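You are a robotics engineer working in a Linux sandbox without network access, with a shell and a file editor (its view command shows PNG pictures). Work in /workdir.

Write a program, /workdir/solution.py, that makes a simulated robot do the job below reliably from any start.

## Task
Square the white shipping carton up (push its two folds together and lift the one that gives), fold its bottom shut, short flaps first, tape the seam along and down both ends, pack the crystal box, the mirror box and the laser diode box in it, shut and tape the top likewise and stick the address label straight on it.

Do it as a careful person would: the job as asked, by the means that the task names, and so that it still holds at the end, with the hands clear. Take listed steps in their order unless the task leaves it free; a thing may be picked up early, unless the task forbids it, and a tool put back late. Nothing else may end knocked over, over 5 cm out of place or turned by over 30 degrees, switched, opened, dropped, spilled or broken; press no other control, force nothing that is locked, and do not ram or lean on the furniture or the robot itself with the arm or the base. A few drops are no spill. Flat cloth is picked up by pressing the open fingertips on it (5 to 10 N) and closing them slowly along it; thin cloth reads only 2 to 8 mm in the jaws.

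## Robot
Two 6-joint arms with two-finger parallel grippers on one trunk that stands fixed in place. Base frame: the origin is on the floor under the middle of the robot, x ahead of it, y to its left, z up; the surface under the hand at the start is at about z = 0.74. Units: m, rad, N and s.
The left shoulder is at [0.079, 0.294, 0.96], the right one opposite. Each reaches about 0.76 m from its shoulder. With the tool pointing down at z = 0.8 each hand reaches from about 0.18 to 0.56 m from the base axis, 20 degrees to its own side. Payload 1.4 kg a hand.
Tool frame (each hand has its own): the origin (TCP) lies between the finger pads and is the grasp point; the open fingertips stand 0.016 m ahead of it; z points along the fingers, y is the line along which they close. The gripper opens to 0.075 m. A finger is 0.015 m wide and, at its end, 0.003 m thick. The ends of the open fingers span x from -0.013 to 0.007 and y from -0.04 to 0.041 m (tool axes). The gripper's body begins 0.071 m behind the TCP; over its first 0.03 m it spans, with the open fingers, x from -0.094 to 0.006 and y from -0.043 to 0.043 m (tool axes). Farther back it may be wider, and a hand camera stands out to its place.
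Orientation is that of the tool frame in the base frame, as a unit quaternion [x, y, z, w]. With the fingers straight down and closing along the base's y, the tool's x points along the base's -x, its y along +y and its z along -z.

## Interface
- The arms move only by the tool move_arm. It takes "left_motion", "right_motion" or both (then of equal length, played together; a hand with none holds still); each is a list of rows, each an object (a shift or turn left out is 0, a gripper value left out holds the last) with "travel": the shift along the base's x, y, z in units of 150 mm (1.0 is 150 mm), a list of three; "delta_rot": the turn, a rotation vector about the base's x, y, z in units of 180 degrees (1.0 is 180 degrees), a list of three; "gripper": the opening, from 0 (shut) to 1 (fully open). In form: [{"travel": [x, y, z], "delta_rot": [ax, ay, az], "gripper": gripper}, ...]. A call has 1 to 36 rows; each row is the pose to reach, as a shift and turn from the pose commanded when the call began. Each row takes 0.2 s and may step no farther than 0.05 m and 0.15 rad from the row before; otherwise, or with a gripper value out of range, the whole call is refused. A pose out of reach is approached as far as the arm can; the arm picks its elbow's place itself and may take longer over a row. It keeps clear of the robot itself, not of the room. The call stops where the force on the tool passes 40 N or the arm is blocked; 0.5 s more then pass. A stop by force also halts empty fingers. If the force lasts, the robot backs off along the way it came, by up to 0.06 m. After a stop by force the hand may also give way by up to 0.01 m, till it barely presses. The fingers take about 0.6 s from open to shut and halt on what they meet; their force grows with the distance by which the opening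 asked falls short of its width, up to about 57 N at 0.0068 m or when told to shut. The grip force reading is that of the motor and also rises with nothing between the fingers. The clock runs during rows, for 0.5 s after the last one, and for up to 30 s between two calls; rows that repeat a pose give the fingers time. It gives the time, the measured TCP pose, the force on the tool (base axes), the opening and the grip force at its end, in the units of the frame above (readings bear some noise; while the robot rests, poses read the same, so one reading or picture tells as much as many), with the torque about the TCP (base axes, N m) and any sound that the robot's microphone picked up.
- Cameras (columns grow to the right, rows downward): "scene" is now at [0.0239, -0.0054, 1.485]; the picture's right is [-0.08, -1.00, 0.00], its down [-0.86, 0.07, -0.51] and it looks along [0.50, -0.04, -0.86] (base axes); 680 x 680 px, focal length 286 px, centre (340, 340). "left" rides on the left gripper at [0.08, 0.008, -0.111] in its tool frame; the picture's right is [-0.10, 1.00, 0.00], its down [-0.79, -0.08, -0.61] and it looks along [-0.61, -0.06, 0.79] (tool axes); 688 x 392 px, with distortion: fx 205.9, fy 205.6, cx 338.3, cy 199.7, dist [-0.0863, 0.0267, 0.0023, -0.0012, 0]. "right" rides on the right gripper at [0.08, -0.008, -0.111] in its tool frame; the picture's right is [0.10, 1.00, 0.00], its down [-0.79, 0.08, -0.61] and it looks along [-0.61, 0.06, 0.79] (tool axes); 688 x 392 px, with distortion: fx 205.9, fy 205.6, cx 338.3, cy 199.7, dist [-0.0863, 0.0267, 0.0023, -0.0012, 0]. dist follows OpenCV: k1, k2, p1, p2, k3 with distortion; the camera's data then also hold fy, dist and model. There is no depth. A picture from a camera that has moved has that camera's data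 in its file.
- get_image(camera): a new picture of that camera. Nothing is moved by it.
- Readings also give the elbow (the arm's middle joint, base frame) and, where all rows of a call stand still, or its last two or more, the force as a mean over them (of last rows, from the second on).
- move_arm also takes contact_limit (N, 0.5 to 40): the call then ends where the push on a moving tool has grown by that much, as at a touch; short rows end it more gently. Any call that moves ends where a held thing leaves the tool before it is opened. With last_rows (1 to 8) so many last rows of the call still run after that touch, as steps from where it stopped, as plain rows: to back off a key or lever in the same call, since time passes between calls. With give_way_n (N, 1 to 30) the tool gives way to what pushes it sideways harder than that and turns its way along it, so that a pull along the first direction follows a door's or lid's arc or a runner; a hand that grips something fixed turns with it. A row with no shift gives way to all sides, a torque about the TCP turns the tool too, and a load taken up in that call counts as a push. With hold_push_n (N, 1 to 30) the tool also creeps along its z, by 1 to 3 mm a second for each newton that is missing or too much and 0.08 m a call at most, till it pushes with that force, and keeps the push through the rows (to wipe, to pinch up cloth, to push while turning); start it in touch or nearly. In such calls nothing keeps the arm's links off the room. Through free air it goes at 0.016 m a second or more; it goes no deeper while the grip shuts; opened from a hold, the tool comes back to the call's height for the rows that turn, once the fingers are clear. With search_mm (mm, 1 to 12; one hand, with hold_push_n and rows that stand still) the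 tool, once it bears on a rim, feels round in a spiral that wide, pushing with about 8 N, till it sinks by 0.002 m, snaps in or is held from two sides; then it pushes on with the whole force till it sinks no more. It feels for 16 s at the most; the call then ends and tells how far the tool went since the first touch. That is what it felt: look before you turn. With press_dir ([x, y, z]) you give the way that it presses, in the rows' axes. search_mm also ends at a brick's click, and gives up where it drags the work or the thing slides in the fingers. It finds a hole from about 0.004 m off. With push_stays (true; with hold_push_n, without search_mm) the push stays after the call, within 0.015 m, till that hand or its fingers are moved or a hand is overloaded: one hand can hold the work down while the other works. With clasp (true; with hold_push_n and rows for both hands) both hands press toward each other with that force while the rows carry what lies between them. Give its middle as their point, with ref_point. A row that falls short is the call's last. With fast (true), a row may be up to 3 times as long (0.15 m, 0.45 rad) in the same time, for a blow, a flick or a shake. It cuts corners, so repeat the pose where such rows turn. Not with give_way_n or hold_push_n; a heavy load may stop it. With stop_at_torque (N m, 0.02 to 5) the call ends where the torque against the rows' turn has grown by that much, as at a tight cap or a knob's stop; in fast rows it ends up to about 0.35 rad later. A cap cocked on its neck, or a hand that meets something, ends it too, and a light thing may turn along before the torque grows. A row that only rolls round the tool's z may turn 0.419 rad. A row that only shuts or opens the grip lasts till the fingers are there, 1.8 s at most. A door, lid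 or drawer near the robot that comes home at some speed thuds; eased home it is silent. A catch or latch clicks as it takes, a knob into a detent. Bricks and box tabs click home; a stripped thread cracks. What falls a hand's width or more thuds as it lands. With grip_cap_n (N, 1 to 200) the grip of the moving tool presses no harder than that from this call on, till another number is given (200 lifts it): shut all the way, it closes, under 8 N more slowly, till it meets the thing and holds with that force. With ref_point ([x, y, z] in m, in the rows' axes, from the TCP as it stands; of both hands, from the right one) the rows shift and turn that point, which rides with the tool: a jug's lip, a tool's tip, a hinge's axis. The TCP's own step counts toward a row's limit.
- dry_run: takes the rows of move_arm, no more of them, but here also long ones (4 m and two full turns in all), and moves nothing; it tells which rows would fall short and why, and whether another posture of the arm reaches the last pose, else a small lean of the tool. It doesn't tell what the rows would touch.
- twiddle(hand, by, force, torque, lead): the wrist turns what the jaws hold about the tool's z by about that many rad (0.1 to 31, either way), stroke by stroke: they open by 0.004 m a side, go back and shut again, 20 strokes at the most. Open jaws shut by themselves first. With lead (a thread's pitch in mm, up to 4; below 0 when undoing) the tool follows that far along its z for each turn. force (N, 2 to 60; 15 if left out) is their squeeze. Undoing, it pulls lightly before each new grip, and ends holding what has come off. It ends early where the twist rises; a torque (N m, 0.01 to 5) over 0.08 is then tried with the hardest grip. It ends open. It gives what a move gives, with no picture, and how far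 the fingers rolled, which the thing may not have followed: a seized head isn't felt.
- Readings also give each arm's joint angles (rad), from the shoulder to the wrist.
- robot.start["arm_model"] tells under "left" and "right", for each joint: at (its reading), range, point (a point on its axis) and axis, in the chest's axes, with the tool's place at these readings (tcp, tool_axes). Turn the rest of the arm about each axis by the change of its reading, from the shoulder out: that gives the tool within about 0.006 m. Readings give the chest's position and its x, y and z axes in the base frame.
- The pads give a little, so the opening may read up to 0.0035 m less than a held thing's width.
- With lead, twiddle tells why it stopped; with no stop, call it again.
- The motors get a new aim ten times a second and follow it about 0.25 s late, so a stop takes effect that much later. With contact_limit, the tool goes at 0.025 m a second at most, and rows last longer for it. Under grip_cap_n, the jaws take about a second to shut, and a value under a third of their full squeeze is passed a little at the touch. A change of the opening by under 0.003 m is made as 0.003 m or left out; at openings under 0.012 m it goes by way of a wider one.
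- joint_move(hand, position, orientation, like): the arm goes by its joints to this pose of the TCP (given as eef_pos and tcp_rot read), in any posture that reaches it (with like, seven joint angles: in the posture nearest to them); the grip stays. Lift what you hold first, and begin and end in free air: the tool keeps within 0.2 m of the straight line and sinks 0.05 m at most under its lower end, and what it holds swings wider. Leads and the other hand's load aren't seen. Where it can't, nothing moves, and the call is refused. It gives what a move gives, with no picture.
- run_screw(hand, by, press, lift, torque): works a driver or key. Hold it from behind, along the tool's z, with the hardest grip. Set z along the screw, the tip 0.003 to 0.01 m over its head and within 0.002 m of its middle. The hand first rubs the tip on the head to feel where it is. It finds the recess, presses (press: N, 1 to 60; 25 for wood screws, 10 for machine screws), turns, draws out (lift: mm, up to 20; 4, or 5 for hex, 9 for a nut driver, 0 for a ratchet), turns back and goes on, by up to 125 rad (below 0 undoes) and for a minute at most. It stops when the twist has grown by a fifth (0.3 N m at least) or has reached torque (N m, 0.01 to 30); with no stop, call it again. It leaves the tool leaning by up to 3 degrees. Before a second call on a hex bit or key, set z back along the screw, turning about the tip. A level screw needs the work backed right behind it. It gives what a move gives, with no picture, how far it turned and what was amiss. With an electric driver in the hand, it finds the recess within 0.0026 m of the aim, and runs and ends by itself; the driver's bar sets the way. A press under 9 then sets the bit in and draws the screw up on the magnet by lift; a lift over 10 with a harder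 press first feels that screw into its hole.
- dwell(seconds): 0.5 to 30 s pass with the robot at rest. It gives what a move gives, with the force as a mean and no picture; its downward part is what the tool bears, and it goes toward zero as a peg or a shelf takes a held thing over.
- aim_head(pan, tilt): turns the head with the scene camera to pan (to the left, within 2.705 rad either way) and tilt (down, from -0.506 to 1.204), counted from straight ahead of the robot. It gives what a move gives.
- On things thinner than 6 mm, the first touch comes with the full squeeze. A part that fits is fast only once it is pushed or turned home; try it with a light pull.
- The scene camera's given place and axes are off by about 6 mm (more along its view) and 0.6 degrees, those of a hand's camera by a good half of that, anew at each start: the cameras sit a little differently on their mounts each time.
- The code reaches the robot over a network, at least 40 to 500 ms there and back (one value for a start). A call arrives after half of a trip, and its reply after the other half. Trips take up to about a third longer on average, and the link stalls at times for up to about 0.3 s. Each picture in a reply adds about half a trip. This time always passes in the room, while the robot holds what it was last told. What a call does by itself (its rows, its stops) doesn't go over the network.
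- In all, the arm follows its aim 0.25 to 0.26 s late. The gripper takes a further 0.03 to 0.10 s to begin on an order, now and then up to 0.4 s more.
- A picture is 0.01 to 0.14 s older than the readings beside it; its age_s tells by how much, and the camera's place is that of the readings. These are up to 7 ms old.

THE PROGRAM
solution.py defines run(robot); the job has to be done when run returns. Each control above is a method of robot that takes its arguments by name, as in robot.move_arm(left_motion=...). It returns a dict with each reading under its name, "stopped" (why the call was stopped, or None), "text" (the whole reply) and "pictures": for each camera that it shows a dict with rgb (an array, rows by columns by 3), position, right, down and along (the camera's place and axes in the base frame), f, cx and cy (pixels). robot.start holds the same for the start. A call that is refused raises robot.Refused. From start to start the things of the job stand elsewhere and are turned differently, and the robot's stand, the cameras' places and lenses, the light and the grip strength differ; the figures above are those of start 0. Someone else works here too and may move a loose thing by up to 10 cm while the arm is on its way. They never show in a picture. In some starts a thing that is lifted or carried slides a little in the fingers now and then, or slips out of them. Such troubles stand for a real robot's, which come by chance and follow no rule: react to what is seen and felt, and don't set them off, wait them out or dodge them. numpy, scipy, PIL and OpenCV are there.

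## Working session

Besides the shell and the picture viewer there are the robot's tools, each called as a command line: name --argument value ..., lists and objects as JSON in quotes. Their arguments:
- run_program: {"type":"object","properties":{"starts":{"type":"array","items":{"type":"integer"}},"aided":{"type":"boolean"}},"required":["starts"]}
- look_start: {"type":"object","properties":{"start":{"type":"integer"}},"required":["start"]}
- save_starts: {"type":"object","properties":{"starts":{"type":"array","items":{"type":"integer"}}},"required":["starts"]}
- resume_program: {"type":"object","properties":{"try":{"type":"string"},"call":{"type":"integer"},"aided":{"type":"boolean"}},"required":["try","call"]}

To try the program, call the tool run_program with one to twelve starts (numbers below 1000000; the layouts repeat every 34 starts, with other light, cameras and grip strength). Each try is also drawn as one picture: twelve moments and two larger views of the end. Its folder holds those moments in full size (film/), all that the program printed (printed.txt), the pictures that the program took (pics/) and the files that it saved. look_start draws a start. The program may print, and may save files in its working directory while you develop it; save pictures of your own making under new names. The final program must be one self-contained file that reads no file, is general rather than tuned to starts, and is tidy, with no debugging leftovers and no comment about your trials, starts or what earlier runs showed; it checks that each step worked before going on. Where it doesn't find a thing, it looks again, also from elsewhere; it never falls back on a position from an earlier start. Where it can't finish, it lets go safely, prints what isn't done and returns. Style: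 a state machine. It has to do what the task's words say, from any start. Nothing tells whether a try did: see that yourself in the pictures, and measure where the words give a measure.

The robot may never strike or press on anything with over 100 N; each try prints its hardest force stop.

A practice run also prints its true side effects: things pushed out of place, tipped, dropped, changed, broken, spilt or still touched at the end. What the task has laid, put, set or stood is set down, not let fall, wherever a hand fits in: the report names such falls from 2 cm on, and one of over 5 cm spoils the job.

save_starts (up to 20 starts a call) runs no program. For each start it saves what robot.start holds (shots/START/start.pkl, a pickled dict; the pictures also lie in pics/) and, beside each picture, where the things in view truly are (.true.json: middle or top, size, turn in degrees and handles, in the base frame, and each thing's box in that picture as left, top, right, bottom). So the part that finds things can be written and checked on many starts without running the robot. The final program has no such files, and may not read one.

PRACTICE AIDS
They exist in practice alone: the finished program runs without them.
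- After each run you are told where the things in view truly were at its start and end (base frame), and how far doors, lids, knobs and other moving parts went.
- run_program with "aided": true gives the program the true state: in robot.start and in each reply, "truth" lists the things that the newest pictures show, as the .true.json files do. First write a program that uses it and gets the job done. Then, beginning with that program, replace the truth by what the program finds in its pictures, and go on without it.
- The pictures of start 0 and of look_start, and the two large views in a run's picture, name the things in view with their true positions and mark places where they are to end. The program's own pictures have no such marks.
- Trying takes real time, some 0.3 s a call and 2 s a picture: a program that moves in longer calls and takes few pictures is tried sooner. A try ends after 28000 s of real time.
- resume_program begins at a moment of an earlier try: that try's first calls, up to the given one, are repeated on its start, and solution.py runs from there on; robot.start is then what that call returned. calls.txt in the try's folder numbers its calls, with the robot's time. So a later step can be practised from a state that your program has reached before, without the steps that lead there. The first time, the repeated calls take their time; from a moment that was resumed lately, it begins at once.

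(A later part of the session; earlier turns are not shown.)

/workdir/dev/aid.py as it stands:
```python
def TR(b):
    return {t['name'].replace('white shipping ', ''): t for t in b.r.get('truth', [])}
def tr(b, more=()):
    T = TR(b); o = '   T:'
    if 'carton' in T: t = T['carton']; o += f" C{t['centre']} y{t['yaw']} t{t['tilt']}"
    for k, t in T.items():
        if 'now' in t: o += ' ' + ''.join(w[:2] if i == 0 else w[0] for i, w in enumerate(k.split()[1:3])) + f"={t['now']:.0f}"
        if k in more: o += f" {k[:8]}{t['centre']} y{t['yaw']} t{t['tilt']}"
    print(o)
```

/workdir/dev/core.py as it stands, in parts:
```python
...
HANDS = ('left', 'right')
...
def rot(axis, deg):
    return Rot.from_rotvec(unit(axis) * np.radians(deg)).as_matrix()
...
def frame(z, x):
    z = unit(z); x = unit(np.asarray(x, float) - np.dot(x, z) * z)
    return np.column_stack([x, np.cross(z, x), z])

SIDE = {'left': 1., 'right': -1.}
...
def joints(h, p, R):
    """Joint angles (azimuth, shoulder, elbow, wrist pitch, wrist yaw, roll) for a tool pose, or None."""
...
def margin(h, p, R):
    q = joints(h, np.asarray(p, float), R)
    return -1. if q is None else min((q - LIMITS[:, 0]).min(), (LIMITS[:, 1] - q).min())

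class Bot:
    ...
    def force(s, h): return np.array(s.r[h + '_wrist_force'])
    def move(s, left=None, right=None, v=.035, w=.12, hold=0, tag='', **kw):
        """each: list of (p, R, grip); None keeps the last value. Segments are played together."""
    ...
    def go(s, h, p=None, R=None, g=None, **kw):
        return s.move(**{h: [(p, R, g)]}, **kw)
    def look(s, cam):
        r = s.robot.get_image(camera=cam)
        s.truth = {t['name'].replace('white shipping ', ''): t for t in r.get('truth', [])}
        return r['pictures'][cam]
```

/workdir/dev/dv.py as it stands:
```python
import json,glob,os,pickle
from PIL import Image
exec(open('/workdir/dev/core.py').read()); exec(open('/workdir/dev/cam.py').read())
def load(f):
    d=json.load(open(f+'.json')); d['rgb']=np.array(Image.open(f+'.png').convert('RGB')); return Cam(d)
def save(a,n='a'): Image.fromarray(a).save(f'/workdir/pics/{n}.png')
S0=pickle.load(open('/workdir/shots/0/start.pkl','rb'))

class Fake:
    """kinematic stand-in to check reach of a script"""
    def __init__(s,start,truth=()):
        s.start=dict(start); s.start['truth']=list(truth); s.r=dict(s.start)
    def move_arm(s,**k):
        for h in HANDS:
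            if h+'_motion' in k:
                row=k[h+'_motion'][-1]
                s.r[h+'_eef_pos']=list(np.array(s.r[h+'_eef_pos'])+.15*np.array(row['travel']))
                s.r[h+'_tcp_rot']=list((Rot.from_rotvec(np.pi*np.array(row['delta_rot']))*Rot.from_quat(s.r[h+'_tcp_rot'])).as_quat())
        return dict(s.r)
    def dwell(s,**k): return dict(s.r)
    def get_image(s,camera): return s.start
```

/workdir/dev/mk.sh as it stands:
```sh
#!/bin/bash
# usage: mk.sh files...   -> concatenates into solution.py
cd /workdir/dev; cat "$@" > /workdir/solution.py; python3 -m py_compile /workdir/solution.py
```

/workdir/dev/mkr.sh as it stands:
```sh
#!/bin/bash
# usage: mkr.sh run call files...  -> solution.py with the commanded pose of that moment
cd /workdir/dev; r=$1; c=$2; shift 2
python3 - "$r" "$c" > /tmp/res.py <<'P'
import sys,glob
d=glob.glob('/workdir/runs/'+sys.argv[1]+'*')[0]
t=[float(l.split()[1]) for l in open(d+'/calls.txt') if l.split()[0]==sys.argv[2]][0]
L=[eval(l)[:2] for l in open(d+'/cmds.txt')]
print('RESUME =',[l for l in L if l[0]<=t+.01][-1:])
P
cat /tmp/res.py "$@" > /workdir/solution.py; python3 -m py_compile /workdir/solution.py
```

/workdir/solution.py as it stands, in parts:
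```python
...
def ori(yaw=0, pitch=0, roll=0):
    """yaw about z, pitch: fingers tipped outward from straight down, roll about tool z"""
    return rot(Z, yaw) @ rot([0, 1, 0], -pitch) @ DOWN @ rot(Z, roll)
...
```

```bash
cd /workdir; cat runs/010_start20/printed.txt | cut -c1-260 | tail -30; python3 dev/sheet.py 010 scene 2 2 "(250,240,520,450)" 2.5; cat runs/008_start20/solution.py | sed -n '/^def run/,$p'
```

```text
   T: C[0.419, -0.104, 0.744] y-89.0 t2 lew=93 rib=-0 leb=0 let=0 baw=87 bat=0 bab=0 frb=1
[-0.8 -1.9 -0.3]
   T: C[0.417, -0.105, 0.742] y-90.0 t0 lew=43 let=0 leb=0 rib=-0 frb=1 baw=137 bab=0 bat=0
   T: C[0.417, -0.106, 0.742] y-90.0 t0 lew=43 let=0 leb=0 rib=-0 frb=1 baw=137 bab=0 bat=0
   T: C[0.418, -0.097, 0.793] y-90.0 t26 lew=79 rib=-0 let=0 leb=0 frb=1 baw=101 bat=0 bab=0
[-1.8 -6.   2.4]
   T: C[0.42, -0.107, 0.742] y-88.0 t0 lew=44 rib=-0 let=0 leb=0 frb=1 baw=136 bab=0 bat=0
   T: C[0.42, -0.107, 0.742] y-88.0 t0 lew=43 rib=-0 let=0 leb=0 frb=1 baw=137 bab=0 bat=0
   T: C[0.41, -0.109, 0.744] y-94.0 t1 lew=123 leb=0 let=7 rib=-0 baw=57 frb=1 bab=0 bat=-2
[-1.  -5.5  3.4]
   T: C[0.411, -0.107, 0.742] y-94.0 t0 lew=70 leb=0 let=1 riw=70 rit=0 frb=1 rib=-0 baw=110 bat=-1
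   T: C[0.411, -0.107, 0.742] y-94.0 t0 lew=70 leb=0 let=1 riw=70 rit=0 frb=1 rib=-0 baw=110 bat=-1
   T: C[0.409, -0.114, 0.749] y-94.0 t4 riw=135 lew=135 rit=3 let=7 leb=0 rib=-0 baw=45 bat=-4 frb=1 bab=0
[ -1.7 -14.   11.2]
   T: C[0.41, -0.103, 0.744] y-94.0 t1 lew=90 let=1 leb=0 riw=90 frb=1 rit=2 rib=-0 baw=90 bat=-1
   T: C[0.409, -0.104, 0.744] y-94.0 t1 lew=90 let=1 leb=0 riw=90 frb=1 rit=2 rib=-0 baw=90 bat=-1
/workdir/runs/010_start20 2 (1350, 525)
def run(robot):
    b=Bot(robot)
    b.move(left=[([.27,.33,.98],ori(0,10),0)],right=[([.27,-.4,.98],ori(-30,10))])
    b.look('scene'); t=b.truth['carton']; C=np.array(t['centre']); C[2]=.74; yaw=t['yaw']+90
    M=rot(Z,yaw); u=-M[:,1]  # u: to the right
    LF=C-.11*u; RF=C+.26*u; H=C+.11*u
    RL=M@rot([1,0,0],-35)@DOWN; RR=ori(yaw-90,0)
    tipL=lambda p: p-RL@[0,0,.016]
    tipR=lambda p: p-RR@[.007,0,.016]
    b.move(left=[(tipL(LF-.025*u+.08*Z),RL)],right=[(tipR(RF+.02*u+.12*Z),RR)])
    b.move(left=[(tipL(LF-.025*u-.002*Z),RL)],right=[(tipR(RF+.02*u-.002*Z),RR)],v=.015); b.look('left'); b.look('right'); b.look('scene')
    b.move(left=[(tipL(LF+.002*u-.002*Z),RL)],right=[(tipR(RF-.012*u-.002*Z),RR)],v=.005); tr(b)
    for a in (5,10,20,35,50,70,90):
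        b.go('right',tipR(H+.15*(np.cos(np.radians(a))*u+np.sin(np.radians(a))*Z)-.015*u-(.002+a*.0002)*Z),v=.006); tr(b)
        if a in (10,35,90): b.look('scene')
    b.go('right',b.cmd['right'][0]+.06*u,v=.006); tr(b); b.look('scene')
    b.r=robot.dwell(seconds=5); tr(b)
```

View /workdir/pics/a.png

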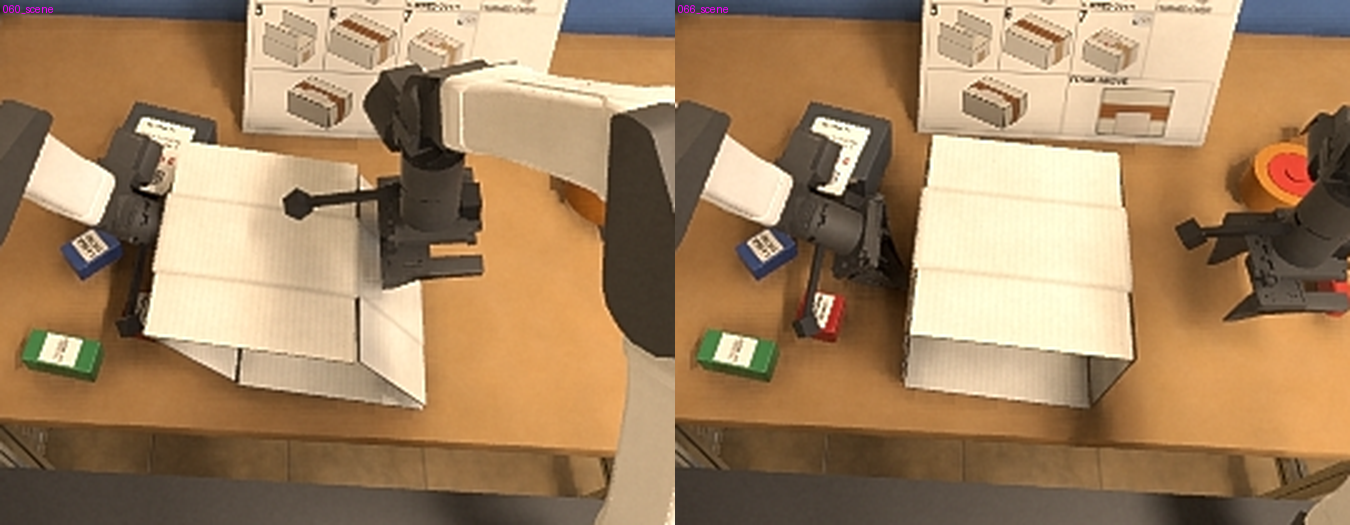

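```bash
cd /workdir; cat > dev/s1.py <<'E'
exec(open('/workdir/dev/dv.py').read())
import itertools
ROLLER=np.array([.2345,-.0325,0])
def gunR(t,e):
    x=-(np.cos(np.radians(e))*t+np.sin(np.radians(e))*Z); z=np.cross(Z,t)
    return np.column_stack([x,np.cross(z,x),z])
def TG(p,rev):
    z=np.array([np.sin(np.radians(p)),0,-np.cos(np.radians(p))])
    return frame(z,[1 if rev else -1,0,0])
def chain(h,p,R):
    q=joints(h,p,R)
    if q is None: return None
    az,sh,el,wp=q[:4]; r=np.array([np.cos(az),np.sin(az),0]); S=np.array([.06,.3*SIDE[h],.96])+.02*r
    E=S+.264*(np.sin(sh)*r+np.cos(sh)*Z); dip=wp+sh+el-np.pi/2
    W=p-R@[.044,0,.1662]; J=W-.074*(np.cos(dip)*r-np.sin(dip)*Z)
    return S,E,J,W,p-R@[.044,0,.08],p+R@[.085,0,-.111]
def clear(pts):
    m=1
    for P,r in zip(pts[2:],(.04,.04,.05,.02)):
        d=np.linalg.norm([max(P[0]-.152,0),max(P[2]-.893,0)])-r
        m=min(m,d,np.hypot(P[0]+.0,P[1])-.035-r,P[2]-.74-r)
    return m
def path(C,t,top,e0,e1):
    L=.11+.0125
    return [(C-L*t+(top-.06)*Z,e0),(C-L*t+(top+.0125)*Z,e0),(C+(top+.0125)*Z,(e0+e1)/2),(C+L*t+(top+.0125)*Z,e1+15),(C+L*t+(top-.06)*Z,e1)]
if __name__=='__main__':
  for h in HANDS:
   for rev in (0,1):
    for e0,e1 in ((110,35),(130,0)):
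     res=[]
     for a,p,x,y,gx in itertools.product(range(-180,180,15),(-30,-15,0,15,30,45,60),(.36,.42,.48),np.arange(-.3,.21,.1),(.02,)):
        t=np.array([-np.cos(np.radians(a)),np.sin(np.radians(a)),0]); m=9; c=1
        for top in (.92,.845):
            for r,e in path(np.array([x,y,0]),t,top,e0,e1):
                G=gunR(t,e); P=r-G@(ROLLER-[gx,0,0]); R=G@TG(p,rev)
                m=min(m,margin(h,P,R))
                if m<0: break
                c=min(c,clear(chain(h,P,R)))
            if m<0: break
        if m>0.02 and c>0: res.append((round(m,2),round(c,3),a,p,x,round(y,2)))
     res.sort(reverse=True); print(h,'rev',rev,e0,e1,len(res))
     best={}
     for r in res: best.setdefault(r[2],r)
     for a in sorted(best): print('    ',[float(v) for v in best[a]])
E
time python3 dev/s1.py
```

```text
left rev 0 110 35 0
left rev 0 130 0 0
left rev 1 110 35 83
     [0.26, 0.057, 75.0, 15.0, 0.42, 0.2]
     [0.57, 0.127, 90.0, 15.0, 0.48, 0.2]
     [0.62, 0.133, 105.0, 15.0, 0.48, 0.1]
     [0.65, 0.097, 120.0, 15.0, 0.48, 0.0]
     [0.69, 0.085, 135.0, 0.0, 0.48, -0.1]
     [0.71, 0.022, 150.0, 0.0, 0.42, -0.2]
left rev 1 130 0 25
     [0.05, 0.027, 90.0, 15.0, 0.48, 0.2]
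     [0.28, 0.027, 105.0, 15.0, 0.48, 0.2]
     [0.45, 0.027, 120.0, 15.0, 0.48, 0.0]
     [0.45, 0.027, 135.0, 0.0, 0.48, -0.1]
right rev 0 110 35 0
right rev 0 130 0 0
right rev 1 110 35 85
     [0.66, 0.011, 30.0, 0.0, 0.42, 0.2]
     [0.7, 0.041, 45.0, 15.0, 0.48, 0.0]
     [0.55, 0.054, 60.0, 15.0, 0.48, -0.1]
     [0.54, 0.083, 75.0, 15.0, 0.48, -0.3]
     [0.43, 0.138, 90.0, 15.0, 0.48, -0.3]
     [0.35, 0.094, 105.0, 0.0, 0.48, -0.3]
     [0.14, 0.084, 120.0, 0.0, 0.48, -0.3]
right rev 1 130 0 15
     [0.31, 0.01, 75.0, 15.0, 0.48, -0.2]
     [0.27, 0.027, 90.0, 15.0, 0.48, -0.3]
     [0.13, 0.027, 105.0, 0.0, 0.48, -0.3]
real	0m5.053s
user	0m4.851s
sys	0m0.102s
```

```bash
cd /workdir; cat > dev/s2.py <<'E'
exec(open('/workdir/dev/s1.py').read().split("if __name__")[0])
for h in HANDS:
  for roll in (90,-90):
    print(h,roll)
    for p,yaw,pitch in (((.27,-.104,.905),0,60),((.31,-.104,.92),0,60),((.31,-.104,.92),0,45),((.4,-.104,.99),15,35),((.525,-.11,1.0),30,25),((.525,-.11,.97),30,15),((.5,-.11,.97),30,10)):
        R=ori(yaw,pitch,roll); q=joints(h,np.array(p),R)
        print('  ',p,yaw,pitch,None if q is None else (np.degrees(q).round().tolist(),round(margin(h,p,R),2),round(clear(chain(h,np.array(p),R)),3)))
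E
python3 dev/s2.py; cat runs/012_start20/solution.py | sed -n '/^def run/,$p'; cat runs/011_start20/solution.py | sed -n '/^def run/,$p'
```

```text
left 90
   (0.27, -0.104, 0.905) 0 60 ([-82.0, 43.0, 82.0, 40.0, 59.0, 16.0], np.float64(0.51), np.float64(0.021))
   (0.31, -0.104, 0.92) 0 60 ([-77.0, 42.0, 82.0, 35.0, 57.0, 25.0], np.float64(0.53), np.float64(0.061))
   (0.31, -0.104, 0.92) 0 45 ([-74.0, 43.0, 71.0, 50.0, 43.0, 23.0], np.float64(0.66), np.float64(0.081))
   (0.4, -0.104, 0.99) 15 35 None
   (0.525, -0.11, 1.0) 30 25 None
   (0.525, -0.11, 0.97) 30 15 None
   (0.5, -0.11, 0.97) 30 10 None
left -90
   (0.27, -0.104, 0.905) 0 60 ([-80.0, 26.0, 112.0, 25.0, 58.0, -160.0], np.float64(-0.73), np.float64(0.021))
   (0.31, -0.104, 0.92) 0 60 ([-74.0, 24.0, 111.0, 19.0, 56.0, -149.0], np.float64(-0.55), np.float64(0.061))
   (0.31, -0.104, 0.92) 0 45 ([-70.0, 24.0, 102.0, 35.0, 42.0, -153.0], np.float64(-0.6), np.float64(0.081))
   (0.4, -0.104, 0.99) 15 35 ([-59.0, 40.0, 56.0, 73.0, 33.0, -160.0], np.float64(-0.74), np.float64(0.202))
   (0.525, -0.11, 1.0) 30 25 None
   (0.525, -0.11, 0.97) 30 15 None
   (0.5, -0.11, 0.97) 30 10 None
right 90
   (0.27, -0.104, 0.905) 0 60 ([67.0, -21.0, 163.0, 3.0, -53.0, 139.0], np.float64(-0.37), np.float64(0.021))
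   (0.31, -0.104, 0.92) 0 60 ([55.0, -19.0, 160.0, -6.0, -45.0, 126.0], np.float64(-0.13), np.float64(0.061))
   (0.31, -0.104, 0.92) 0 45 ([49.0, -19.0, 149.0, 17.0, -32.0, 129.0], np.float64(-0.19), np.float64(0.081))
   (0.4, -0.104, 0.99) 15 35 ([26.0, -5.0, 117.0, 34.0, -7.0, 99.0], np.float64(0.32), np.float64(0.22))
   (0.525, -0.11, 1.0) 30 25 ([15.0, 32.0, 63.0, 60.0, 6.0, 77.0], np.float64(0.49), np.float64(0.283))
   (0.525, -0.11, 0.97) 30 15 ([16.0, 44.0, 48.0, 73.0, 4.0, 77.0], np.float64(0.25), np.float64(0.257))
   (0.5, -0.11, 0.97) 30 10 ([17.0, 43.0, 49.0, 78.0, 2.0, 78.0], np.float64(0.17), np.float64(0.259))
right -90
   (0.27, -0.104, 0.905) 0 60 ([75.0, 2.0, 143.0, 10.0, -57.0, -29.0], np.float64(0.55), np.float64(0.021))
   (0.31, -0.104, 0.92) 0 60 ([66.0, 1.0, 142.0, 2.0, -52.0, -41.0], np.float64(0.57), np.float64(0.061))
   (0.31, -0.104, 0.92) 0 45 ([61.0, -0.0, 132.0, 22.0, -38.0, -38.0], np.float64(0.75), np.float64(0.081))
   (0.4, -0.104, 0.99) 15 35 ([42.0, 2.0, 110.0, 36.0, -15.0, -67.0], np.float64(0.89), np.float64(0.202))
   (0.525, -0.11, 1.0) 30 25 ([27.0, 29.0, 69.0, 57.0, 1.0, -93.0], np.float64(0.44), np.float64(0.283))
   (0.525, -0.11, 0.97) 30 15 ([27.0, 39.0, 56.0, 70.0, 1.0, -93.0], np.float64(0.32), np.float64(0.257))
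   (0.5, -0.11, 0.97) 30 10 ([29.0, 39.0, 56.0, 76.0, 0.0, -91.0], np.float64(0.22), np.float64(0.259))
def run(robot):
    b=Bot(robot)
    b.move(left=[([.27,.33,.98],ori(0,10))],right=[([.35,-.42,.93],ori(0,0))])
    b.look('right'); t=b.truth['red tape gun']; H=np.array(t['handles'][0]); y=t['yaw']
    P=H+rot(Z,y)@[GX,0,-.004]
    b.go("right",P+[0,0,.08],ori(y,18),.05); b.go('right',P,v=.015); b.go('right',None,None,0,hold=3)
    Q=np.array([.42,-.45,P[2]])
    b.move(right=[(P+.06*Z,),(Q+.06*Z,ori(-110,18)),(Q+.003*Z,)],v=.02); b.go('right',None,None,.05,hold=3); b.look('right')
    b.go('right',Q+.08*Z); 
    t=b.truth['red tape gun']; H=np.array(t['handles'][0]); y=t['yaw']; print(t)
    P=H+rot(Z,y)@[GX,0,-.004]
    b.move(right=[(P+.08*Z,ori(-20,0)),(P+.08*Z,ori(y+180,0))]); b.go('right',P,v=.015); b.go('right',None,None,0,hold=3)
    Y=np.array([0,1.,0])
    b.move(right=[(P+.15*Z,),([.46,-.45,1.03],ori(40,40)),tool(np.array([.52,-.56,.83]),Y,90)])
    b.go('left',[.50,-.12,.90],ori(-90,50))
    settle(b,'right',*tool(np.array([.52,-.56,.80]),Y,90)); b.look('scene'); print(b.truth.get('red tape gun')); b.look('left')
    p,R=b.cmd['right']
    for dz in (.03,.045,.06,.075):
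        b.go('right',p-dz*Z,v=.005)
    b.look('left')
    for dy in (.02,.04,.06,.09,.12,.15):
        b.go('right',p-.075*Z+dy*Y,v=.006)
    b.look('left'); b.look('scene')
def run(robot):
    b=Bot(robot)
    b.move(left=[([.27,.33,.98],ori(0,10))],right=[([.35,-.42,.93],ori(0,0))])
    b.look('right'); t=b.truth['red tape gun']; H=np.array(t['handles'][0]); y=t['yaw']
    P=H+rot(Z,y)@[GX,0,-.004]
    b.go('right',P+[0,0,.08],ori(y,0),.05); b.go('right',P,v=.015); b.go('right',None,None,0,hold=3)
    Q=np.array([.42,-.45,P[2]])
    b.move(right=[(P+.06*Z,),(Q+.06*Z,ori(-110,0)),(Q+.003*Z,)],v=.02); b.go('right',None,None,.05,hold=3); b.look('right')
    b.go('right',Q+.08*Z); 
    t=b.truth['red tape gun']; H=np.array(t['handles'][0]); y=t['yaw']; print(t)
    P=H+rot(Z,y)@[GX,0,-.004]
    b.move(right=[(P+.08*Z,ori(-20,0)),(P+.08*Z,ori(y+180,0))]); b.go('right',P,v=.015); b.go('right',None,None,0,hold=3)
    Y=np.array([0,1.,0])
    b.move(right=[(P+.15*Z,),([.46,-.45,1.03],ori(40,40)),tool(np.array([.52,-.56,.83]),Y,90)])
    b.go('left',[.50,-.12,.90],ori(-90,50))
    settle(b,'right',*tool(np.array([.52,-.56,.80]),Y,90)); b.look('scene'); print(b.truth.get('red tape gun')); b.look('left')
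    p,R=b.cmd['right']
    for dz in (.03,.045,.06,.075):
        b.go('right',p-dz*Z,v=.005)
    b.look('left')
    for dy in (.02,.04,.06,.09,.12,.15):
        b.go('right',p-.075*Z+dy*Y,v=.006)
    b.look('left'); b.look('scene')
```

```bash
cd /workdir; cat > dev/e5.py <<'E'
def run(robot):
    b=Bot(robot)
    b.move(left=[(b.cmd['left'][0]+[0,.03,.03],),(b.cmd['left'][0]+[0,.05,.1],),([.3,.3,.98],ori(0,10))],right=[(b.cmd['right'][0]+[0,0,.03],),(b.cmd['right'][0]+[0,0,.15],),([.3,-.3,1.0],ori(0,30,0))])
    b.look('scene'); tr(b); t=b.truth['carton']; C=np.array(t['centre']); C[2]=.74; yaw=t['yaw']+90; M=rot(Z,yaw)
    hinge=C+M@[-.05,0,.154]
    R=ori(yaw,60,-90)
    b.move(right=[(hinge+M@[-.11,0,.03],R,.06),(hinge+M@[-.06,0,.0],)],v=.02); b.look('scene'); tr(b)
    b.go('right',hinge-R[:,2]*.052,R,0.,v=.008,hold=3); tr(b); b.look('scene')
    b.go('right',[.33,-.104,.97],ori(yaw,40,-90),v=.015,w=.06); tr(b)
    b.go('right',[.40,-.104,1.02],ori(yaw,20,-90),v=.015,w=.06); tr(b); b.look('scene')
    b.go('right',[.49,-.11,1.01],ori(30,22,-90),v=.015,w=.06); tr(b); b.look('scene')
    b.go('right',[.50,-.11,.98],ori(30,14,-90),v=.006,w=.06); tr(b)
    b.go('right',[.505,-.11,.965],ori(30,10,-90),v=.006,w=.06); tr(b); b.look('scene')
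    b.go('right',None,None,.04,hold=3); tr(b)
    b.go('right',[.48,-.125,1.04],ori(30,30,-90),v=.02); tr(b); b.look('scene')
E
dev/mk.sh core.py aid.py e5.py
```

```text
(no output)
```

resume_program --try "010_start20" --call 46 --aided true

```text
start 20: the program ran to its end; ended at 190 s after 17 calls; force stops 0; side effects: none; picture: runs/016_start20/film.png
truly, at the start (base frame, m): white shipping carton middle [0.41, -0.111, 0.742], turned -88.0 degrees; crystal box middle [0.315, 0.209, 0.757], turned 171.0 degrees; white shipping carton inside top [0.365, -0.113, 0.818], turned -88.0 degrees; mirror box middle [0.371, 0.118, 0.757], turned -10.0 degrees; laser diode box middle [0.462, 0.199, 0.755], turned 42.0 degrees; address label middle [0.578, 0.125, 0.815], turned -105.0 degrees; white shipping carton front bottom flap middle [0.321, -0.114, 0.742], turned to 0.0 degrees (shut 90.0, open 0.0); white shipping carton left bottom flap middle [0.324, -0.079, 0.748], turned to 0.0 degrees (shut 90.0, open 0.0); white shipping carton back bottom flap middle [0.326, -0.264, 0.751], turned to 0.0 degrees (shut 90.0, open 0.0); white shipping carton left wall middle [0.409, -0.076, 0.748], turned to 2.0 degrees (shut 90.0, open 0.0); white shipping carton back wall middle [0.415, -0.261, 0.751], turned to 178.0 degrees (shut 90.0, open 0.0); white shipping carton left top flap middle [0.493, -0.073, 0.748], turned to 0.0 degrees (shut 90.0, open 0.0); white shipping carton front top flap middle [0.498, -0.108, 0.742], turned to 0.0 degrees (shut 90.0, open 0.0); white shipping carton back top flap middle [0.503, -0.258, 0.751], turned to 0.0 degrees (shut 90.0, open 0.0); label feeder middle [0.604, 0.119, 0.777], turned -105.0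 degrees
truly, at the end (base frame, m): white shipping carton middle [0.366, -0.136, 0.866], turned -59.0 degrees; crystal box middle [0.315, 0.209, 0.757], turned 171.0 degrees; white shipping carton inside top [0.433, -0.097, 0.911], turned -59.0 degrees; mirror box middle [0.371, 0.118, 0.757], turned -10.0 degrees; laser diode box middle [0.462, 0.199, 0.755], turned 42.0 degrees; address label middle [0.578, 0.125, 0.815], turned -105.0 degrees; white shipping carton back bottom flap middle [0.515, -0.104, 0.955], turned to 1.7 degrees (shut 90.0, open 0.0); white shipping carton right bottom flap middle [0.498, -0.217, 0.951], turned to -0.9 degrees (shut 90.0, open 0.0); white shipping carton front bottom flap middle [0.367, -0.135, 0.955], turned to 1.0 degrees (shut 90.0, open 0.0); white shipping carton left bottom flap middle [0.385, -0.023, 0.951], turned to 0.0 degrees (shut 90.0, open 0.0); white shipping carton back wall middle [0.516, -0.103, 0.866], turned to 108.8 degrees (shut 90.0, open 0.0); white shipping carton right wall middle [0.498, -0.216, 0.866], turned to 71.2 degrees (shut 90.0, open 0.0); white shipping carton left wall middle [0.385, -0.023, 0.866], turned to 71.2 degrees (shut 90.0, open 0.0); white shipping carton back top flap middle [0.517, -0.103, 0.778], turned to -0.7 degrees (shut 90.0, open 0.0); white shipping carton right top flap middle [0.497, -0.215, 0.782], turned to 1.4 degrees (shut 90.0, open 0.0); white shipping carton front top flap middle [0.367, -0.135, 0.778], turned to 1.4 degrees (shut 90.0, open 0.0)
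truly, parts that move: white shipping carton front bottom flap turns from 90 (shut) to 0 (open) degrees: 0 at the start, 0 to 1 on the way, 1 at the end; white shipping carton left bottom flap turns from 90 (shut) to 0 (open) degrees: 0 at the start, 0 to 0 on the way, 0 at the end; white shipping carton back bottom flap turns from 90 (shut) to 0 (open) degrees: 0 at the start, -24.5 to 10.6 on the way, 1.7 at the end; white shipping carton left wall turns from 90 (shut) to 0 (open) degrees: 2 at the start, 2 to 89.6 on the way, 71.2 at the end; white shipping carton back wall turns from 90 (shut) to 0 (open) degrees: 178 at the start, 90.4 to 178 on the way, 108.8 at the end; white shipping carton left top flap turns from 90 (shut) to 0 (open) degrees: 0 at the start, 0 to 1.3 on the way, 1.3 at the end; white shipping carton front top flap turns from 90 (shut) to 0 (open) degrees: 0 at the start, 0 to 5.8 on the way, 1.4 at the end; white shipping carton back top flap turns from 90 (shut) to 0 (open) degrees: 0 at the start, -1.3 to 0 on the way, -0.7 at the end
[166.8]  l: p[0.296, 0.294, 0.968] e[-4, -6, -12] a2.2 F[-2.5, 0.2, -1.7] g0.0000/41.8 r: p[0.301, -0.3, 0.999] e[1, 1, -1] a0.9 F[2.7, -1.5, 2.3] g0.0750/0.1 
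   T: C[0.406, -0.104, 0.742] y-92.0 t0 rib=-0 bab=0 baw=91 bat=-1 leb=0 frb=1 lew=89 let=1
[171.5]  r: p[0.295, -0.098, 0.895] e[-1, 2, 1] a1.0 F[-1.0, 0.5, 1.5] g0.0599/0.1 
   T: C[0.406, -0.104, 0.742] y-92.0 t0 bab=0 baw=91 leb=0 rib=-0 frb=1 lew=89 bat=-1 let=1
[174.1]  r: p[0.314, -0.101, 0.928] e[3, 0, 8] a3.9 F[-1.5, 0.3, 0.3] g0.0028/54.0 
   T: C[0.407, -0.1, 0.746] y-92.0 t5 bab=-20 baw=93 rib=-0 leb=0 frb=1 lew=87 bat=-1 let=1
[176.7]  r: p[0.338, -0.103, 0.98] e[8, 1, 11] a4.1 F[-0.3, -2.0, -0.4] g0.0028/53.8 
   T: C[0.376, -0.097, 0.778] y-92.0 t20 bab=-24 baw=94 rib=-0 leb=0 frb=1 riw=86 lew=86 bat=-1 let=1
[178.7]  r: p[0.403, -0.103, 1.024] e[3, 1, 4] a1.9 F[-2.8, -2.9, -1.4] g0.0025/53.9 
   T: C[0.32, -0.092, 0.846] y-91.0 t59 bab=-9 baw=95 rib=-0 leb=0 frb=1 riw=85 lew=85 bat=-1 let=1
[181.9]  r: p[0.483, -0.112, 1.008] e[-7, -2, -2] a1.8 F[-3.9, -2.9, -1.1] g0.0025/53.5 
   T: C[0.368, -0.135, 0.862] y-59.0 t74 bab=4 baw=105 rib=-0 leb=0 frb=1 riw=75 lew=75 bat=-1 rit=1 let=1
[184.3]  r: p[0.507, -0.104, 0.992] e[7, 6, 12] a3.5 F[-4.6, -1.3, 0.0] g0.0025/54.3 
   T: C[0.379, -0.128, 0.865] y-59.0 t82 bab=8 baw=108 rib=-0 frb=1 leb=0 riw=72 lew=72 bat=-1 rit=1 let=1
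[185.8]  r: p[0.518, -0.102, 0.983] e[13, 8, 18] a5.6 F[-3.2, -0.7, 3.3] g0.0025/54.0 
   T: C[0.384, -0.125, 0.866] y-59.0 t86 bab=10 baw=109 rib=-1 frb=1 leb=0 riw=71 lew=71 bat=-1 rit=1 frt=6
[188.1]  r: p[0.511, -0.106, 0.977] e[6, 4, 12] a3.2 F[-2.4, -0.5, 0.5] g0.0398/0.1 
   T: C[0.376, -0.129, 0.866] y-60.0 t90 bab=2 rib=-1 baw=109 frb=1 leb=0 riw=71 lew=71 bat=-1 rit=1 frt=2
[189.9]  r: p[0.48, -0.123, 1.037] e[0, 2, -3] a1.1 F[-1.0, 0.6, -0.7] g0.0395/0.0 
   T: C[0.366, -0.136, 0.866] y-59.0 t90 bab=2 rib=-1 frb=1 leb=0 baw=109 riw=71 lew=71 bat=-1 rit=1 frt=1
```

```bash
cd /workdir; python3 dev/sheet.py last scene 6 3 "(250,200,520,450)" 1.7
```

```text
/workdir/runs/016_start20 6 (1377, 850)
```

View /workdir/pics/a.png

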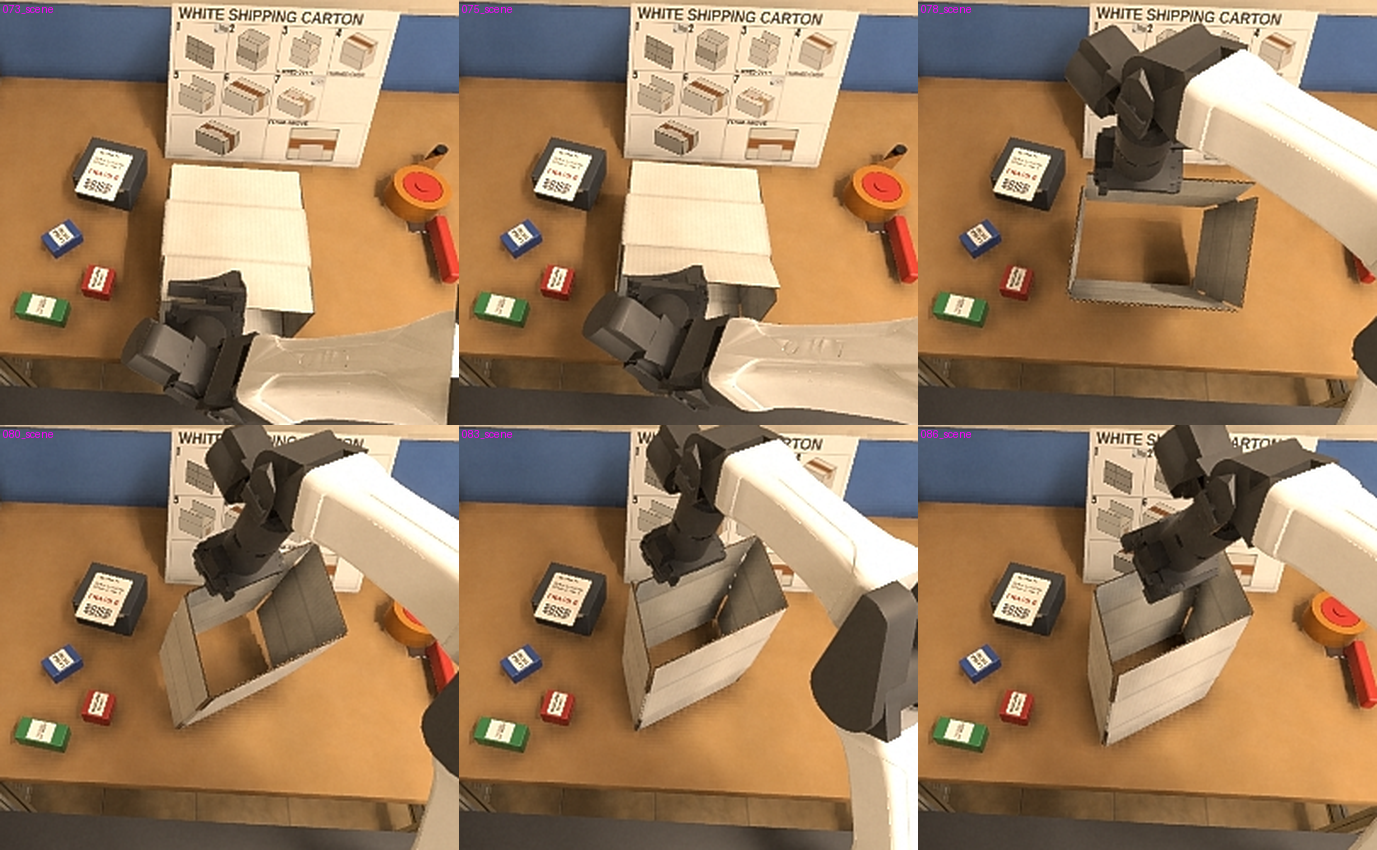

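```bash
cd /workdir; cat >> dev/aid.py <<'E'
def body(b):
    """true centre (at table level) and axes of the standing carton: x across, y along the seam"""
    T=TR(b); P=np.array(T['carton inside']['top']); return P
E
cat > dev/e6.py <<'E'
def run(robot):
    b=Bot(robot)
    b.move(left=[(b.cmd['left'][0]+[0,.03,.03],),(b.cmd['left'][0]+[0,.05,.1],),([.3,.3,.98],ori(0,10))],right=[(b.cmd['right'][0]+[0,0,.03],),(b.cmd['right'][0]+[0,0,.15],),([.3,-.3,1.0],ori(0,30,0))])
    b.look('scene'); tr(b); t=b.truth['carton']; C=np.array(t['centre']); C[2]=.74; yaw=t['yaw']+90; M=rot(Z,yaw)
    hinge=C+M@[-.05,0,.154]; y=C[1]
    R=ori(yaw,60,-90)
    b.move(right=[(hinge+M@[-.11,0,.03],R,.06),(hinge+M@[-.06,0,.0],)],v=.02)
    b.go('right',hinge-R[:,2]*.052,R,0.,v=.008,hold=3); tr(b)
    b.move(right=[([.33,y,.97],ori(0,40,-90)),([.37,y,1.025],ori(0,15,-90))],v=.015,w=.06); tr(b)
    b.go('right',[.44,y,1.0],ori(0,14,-90),v=.01,w=.06); tr(b)
    b.go('right',[.465,y,.965],ori(0,12,-90),v=.006,w=.06); tr(b)
    b.go('right',None,None,.04,hold=3); tr(b)
    b.move(right=[([.465,y,1.03],ori(0,22,-90)),([.40,-.3,1.05],ori(0,30,0),0)],v=.02); tr(b); b.look('scene')
    t=b.truth['carton']; M=rot(Z,t['yaw']+90); C=np.array(t['centre'])+M@[.075,0,0]; C[2]=.916; print(C)
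    def fl(a,r=.055,off=.0):
        o={}
        for h,s in SIDE.items():
            R=M@ori(-90*s,25); a_=np.radians(a)
            tip=C+M@[0,s*(.108-r*np.sin(a_)+off*np.cos(a_)),r*np.cos(a_)+off*np.sin(a_)]
            o[h]=(tip-R[:,2]*.016,R,0)
        return o
    def play(L,**k): b.move(**{h:[x[h] for x in L] for h in HANDS},**k); tr(b)
    play([fl(0,.1,.05),fl(0,.055,.04)]); b.look('scene')
    play([fl(a) for a in (0,15,30,45)],v=.008); b.look('scene')
    play([fl(a) for a in (60,75,90)],v=.008)
    play([fl(a) for a in (75,60,45,30)],v=.008)
    play([fl(a) for a in (45,60,75,90,105,120,135,150)],v=.008); b.look('scene')
    play([fl(a) for a in (120,90,60)],v=.008); b.look('scene')
E
dev/mk.sh core.py aid.py e6.py
```

```text
(no output)
```

resume_program --try "010_start20" --call 46 --aided true

```text
start 20: the program ran to its end; ended at 210 s after 20 calls; force stops 0; side effects: pk carton left bottom is still touched; picture: runs/017_start20/film.png
truly, at the start (base frame, m): white shipping carton middle [0.41, -0.111, 0.742], turned -88.0 degrees; crystal box middle [0.315, 0.209, 0.757], turned 171.0 degrees; white shipping carton inside top [0.365, -0.113, 0.818], turned -88.0 degrees; mirror box middle [0.371, 0.118, 0.757], turned -10.0 degrees; laser diode box middle [0.462, 0.199, 0.755], turned 42.0 degrees; address label middle [0.578, 0.125, 0.815], turned -105.0 degrees; white shipping carton front bottom flap middle [0.321, -0.114, 0.742], turned to 0.0 degrees (shut 90.0, open 0.0); white shipping carton left bottom flap middle [0.324, -0.079, 0.748], turned to 0.0 degrees (shut 90.0, open 0.0); white shipping carton back bottom flap middle [0.326, -0.264, 0.751], turned to 0.0 degrees (shut 90.0, open 0.0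); white shipping carton left wall middle [0.409, -0.076, 0.748], turned to 2.0 degrees (shut 90.0, open 0.0); white shipping carton back wall middle [0.415, -0.261, 0.751], turned to 178.0 degrees (shut 90.0, open 0.0); white shipping carton left top flap middle [0.493, -0.073, 0.748], turned to 0.0 degrees (shut 90.0, open 0.0); white shipping carton front top flap middle [0.498, -0.108, 0.742], turned to 0.0 degrees (shut 90.0, open 0.0); white shipping carton back top flap middle [0.503, -0.258, 0.751], turned to 0.0 degrees (shut 90.0, open 0.0); label feeder middle [0.604, 0.119, 0.777], turned -105.0 degrees
truly, at the end (base frame, m): white shipping carton middle [0.312, -0.165, 0.89], turned -87.0 degrees; crystal box middle [0.315, 0.209, 0.757], turned 171.0 degrees; white shipping carton inside top [0.388, -0.173, 0.934], turned -87.0 degrees; mirror box middle [0.371, 0.118, 0.757], turned -10.0 degrees; laser diode box middle [0.462, 0.199, 0.755], turned 42.0 degrees; address label middle [0.578, 0.125, 0.815], turned -105.0 degrees; white shipping carton left wall middle [0.384, -0.057, 0.92], turned to 87.2 degrees (shut 90.0, open 0.0); white shipping carton front bottom flap middle [0.312, -0.189, 0.976], turned to 0.1 degrees (shut 90.0, open 0.0); white shipping carton left bottom flap middle [0.384, -0.084, 1.001], turned to 6.5 degrees (shut 90.0, open 0.0); white shipping carton back bottom flap middle [0.467, -0.189, 0.976], turned to -1.8 degrees (shut 90.0, open 0.0); white shipping carton back wall middle [0.466, -0.165, 0.891], turned to 92.8 degrees (shut 90.0, open 0.0); white shipping carton left top flap middle [0.384, -0.035, 0.838], turned to 1.3 degrees (shut 90.0, open 0.0); white shipping carton right bottom flap middle [0.394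, -0.269, 0.94], turned to 40.9 degrees (shut 90.0, open 0.0); white shipping carton right wall middle [0.394, -0.273, 0.861], turned to 87.2 degrees (shut 90.0, open 0.0); white shipping carton front top flap middle [0.312, -0.141, 0.805], turned to 0.6 degrees (shut 90.0, open 0.0); white shipping carton back top flap middle [0.465, -0.141, 0.805], turned to 0.8 degrees (shut 90.0, open 0.0)
truly, parts that move: white shipping carton front bottom flap turns from 90 (shut) to 0 (open) degrees: 0 at the start, 0 to 1 on the way, 0.1 at the end; white shipping carton left bottom flap turns from 90 (shut) to 0 (open) degrees: 0 at the start, 0 to 24.5 on the way, 6.5 at the end; white shipping carton back bottom flap turns from 90 (shut) to 0 (open) degrees: 0 at the start, -20.8 to 12.4 on the way, -1.8 at the end; white shipping carton left wall turns from 90 (shut) to 0 (open) degrees: 2 at the start, 2 to 89.6 on the way, 87.2 at the end; white shipping carton back wall turns from 90 (shut) to 0 (open) degrees: 178 at the start, 90.4 to 178 on the way, 92.8 at the end; white shipping carton left top flap turns from 90 (shut) to 0 (open) degrees: 0 at the start, 0 to 1.3 on the way, 1.3 at the end; white shipping carton front top flap turns from 90 (shut) to 0 (open) degrees: 0 at the start, 0 to 0.6 on the way, 0.6 at the end; white shipping carton back top flap turns from 90 (shut) to 0 (open) degrees: 0 at the start, -1.3 to 0.8 on the way, 0.8 at the end
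6 bat=-1 let=1
[179.7]  r: p[0.434, -0.104, 0.999] e[-6, 1, -1] a1.4 F[-3.8, -2.7, -1.4] g0.0025/53.9 
   T: C[0.303, -0.093, 0.865] y-89.0 t81 bab=3 baw=95 rib=-0 leb=0 frb=1 lew=85 bat=-1 let=1
[182.1]  r: p[0.463, -0.104, 0.976] e[-2, 0, 11] a1.5 F[-2.2, -1.1, 4.1] g0.0025/53.9 
   T: C[0.323, -0.093, 0.866] y-89.0 t90 bab=12 baw=96 rib=-0 leb=0 frb=1 lew=84 bat=0 let=1
[184.3]  r: p[0.464, -0.103, 0.977] e[-2, 1, 12] a1.8 F[0.5, 0.7, 0.0] g0.0395/0.1 
   T: C[0.313, -0.092, 0.866] y-89.0 t90 bab=1 baw=96 rib=-0 leb=0 frb=1 lew=84 bat=0 let=1
[188.8]  r: p[0.4, -0.299, 1.048] e[0, 1, -2] a1.2 F[-3.4, 1.0, -2.0] g0.0000/41.1 
   T: C[0.313, -0.092, 0.866] y-89.0 t90 rib=-0 bab=1 frb=1 baw=96 leb=0 lew=84 bat=0 let=1
[ 0.38798858 -0.09069107  0.916     ]
!! reach  right 13 16 [ 0.391 -0.255  1.031] [ 0.04286872  0.25003588  1.32921491  1.55049228  0.43618172 -1.54275482]
[193.5]  l: p[0.382, 0.061, 0.974] e[-3, -3, -11] a2.1 F[-4.4, 3.3, -3.0] g0.0000/41.3 r: p[0.391, -0.245, 0.983] e[1, 0, -3] a0.8 F[0.9, 0.3, 0.8] g0.0000/41.3 
   T: C[0.313, -0.092, 0.866] y-89.0 t90 rib=-0 leb=0 lew=84 riw=84 bab=1 frb=1 let=1 baw=96 rit=1 frt=1
[196.9]  l: p[0.388, 0.011, 0.963] e[2, 26, -7] a6.0 F[3.2, 4.5, 4.0] g0.0000/42.2 r: p[0.387, -0.186, 0.972] e[-3, -19, 3] a4.9 F[-0.3, -4.5, 3.6] g0.0000/42.3 
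   T: C[0.313, -0.089, 0.866] y-91.0 t90 leb=24 rib=35 lew=85 riw=85 bab=-0 frb=1 baw=95 let=1 rit=1 frt=1
[199.5]  l: p[0.39, -0.015, 0.932] e[3, 16, 2] a4.8 F[-0.2, 3.0, 3.5] g0.0000/41.7 r: p[0.39, -0.165, 0.936] e[1, -15, 5] a4.3 F[3.1, -1.0, 2.8] g0.0000/41.7 
   T: C[0.312, -0.138, 0.866] y-88.0 t90 leb=23 rib=76 lew=87 bab=-2 frb=0 baw=93 let=1 rit=1 bat=1 frt=1
[201.9]  l: p[0.383, -0.008, 0.964] e[-4, -5, -14] a2.0 F[-0.8, -0.6, -0.8] g0.0000/41.4 r: p[0.39, -0.177, 0.974] e[0, 1, -4] a1.4 F[-2.0, -0.3, -1.9] g0.0000/41.7 
   T: C[0.312, -0.17, 0.866] y-86.0 t90 leb=10 frb=0 bab=-2 rib=41 lew=87 baw=93 let=1 bat=1 frt=1 rit=1
[205.9]  l: p[0.381, -0.011, 0.876] e[-6, -8, -7] a2.0 F[1.0, -1.1, 0.1] g0.0000/41.3 r: p[0.39, -0.175, 0.884] e[0, 3, 2] a0.7 F[1.7, 1.2, 0.7] g0.0000/42.0 
   T: C[0.312, -0.197, 0.866] y-87.0 t90 lew=87 baw=93 leb=10 frb=0 bab=-2 let=1 rib=41 bat=1 frt=1 rit=1
[209.6]  l: p[0.382, -0.023, 0.942] e[-5, 1, -16] a1.9 F[-2.4, 3.2, -1.3] g0.0000/41.4 r: p[0.387, -0.164, 0.948] e[-2, -6, -11] a3.3 F[0.0, -1.1, -1.9] g0.0000/41.8 
   T: C[0.312, -0.165, 0.89] y-87.0 t89 lew=87 frb=0 leb=6 bab=-2 baw=93 let=1 rib=41 riw=87 frt=1 bat=1 rit=1
```

```bash
cd /workdir; python3 dev/sheet.py last scene 5 3 "(250,200,520,450)" 1.7
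```

```text
/workdir/runs/017_start20 5 (1377, 850)
```

View /workdir/pics/a.png

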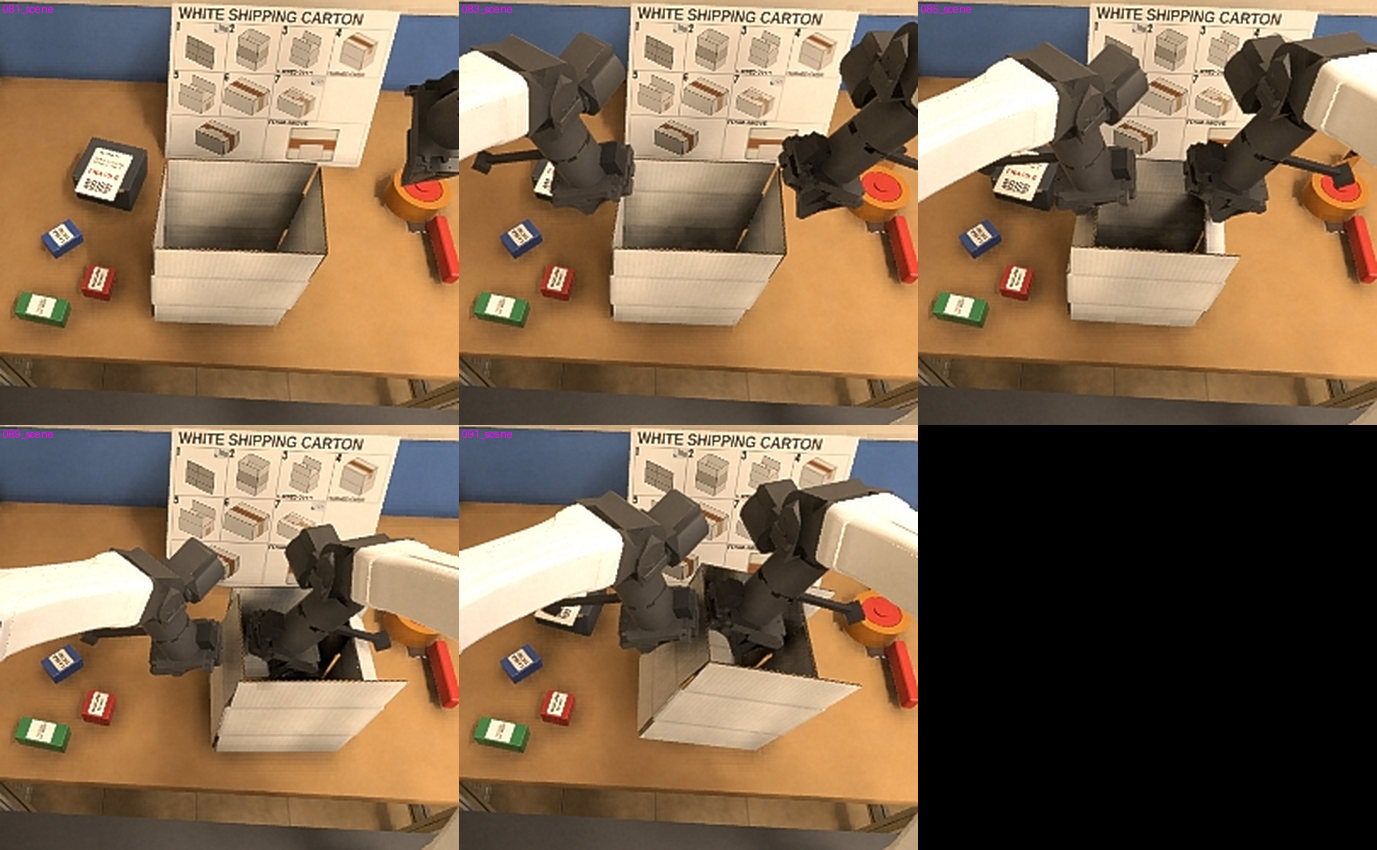

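```bash
cd /workdir; tail -22 runs/017_start20/calls.txt | head -14 | tr '\n' ';'; cat > dev/e7.py <<'E'
def run(robot):
    b=Bot(robot); b.verbose=False
    b.look('scene')
    t=b.truth['carton']; M=rot(Z,t['yaw']+90); C=np.array(t['centre'])+M@[.075,0,0]; C[2]=.916; print(C)
    def fl(h,a,r=.055,off=.0,tilt=15):
        s=SIDE[h]; R=M@ori(-90*s,tilt); a_=np.radians(a)
        tip=C+M@[0,s*(.108-r*np.sin(a_)+off*np.cos(a_)),r*np.cos(a_)+off*np.sin(a_)]
        return (tip-R@[.005,0,.016],R,0)
    RB=M@ori(-90,45)
    b.move(left=[(C+M@[0,.2,.06],RB,.06),(C+M@[0,.13,-.01],),],right=[fl('right',0,.09,.05,25),fl('right',0,.055,.04)]); tr(b)
    b.go('left',C+M@[0,.117,-.01],v=.008)
    last=0
    for A in (60,90,110,130,150,180,210):
        b.move(right=[fl('right',a,tilt=15 if a<100 else 0) for a in list(range(last,A,20))+[A]],v=.01); tr(b); print(A,b.force('right'))
        if A in(130,210): b.look('scene')
        last=int(A*.4)
        b.move(right=[fl('right',a,tilt=15 if a<100 else 0) for a in list(range(A,last,-20))+[last]],v=.02); tr(b)
    b.look('scene')
E
dev/mkr.sh 017 57 core.py aid.py e7.py; head -c 300 solution.py
```

```text
45 161.5 s dwell;46 161.8 s get_image;47 166.8 s move_arm;48 167.1 s get_image;49 171.4 s move_arm;50 173.6 s move_arm;51 177.2 s move_arm;52 179.7 s move_arm;53 182.1 s move_arm;54 184.3 s move_arm;55 188.8 s move_arm;56 189.1 s get_image;57 193.5 s move_arm;58 193.8 s get_image;RESUME = [[193.5, {'left': [[0.3852876096932639, 0.06404725168486118, 0.9855009245925865], [[-0.015817251856638806, 0.9998476951563913, 0.007375705671717045], [0.906169751970884, 0.017452406437283734, -0.42255389493243883], [-0.42261826174069944, 0.0, -0.90630778703665]]], 'right': [[0.3906895445801
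```

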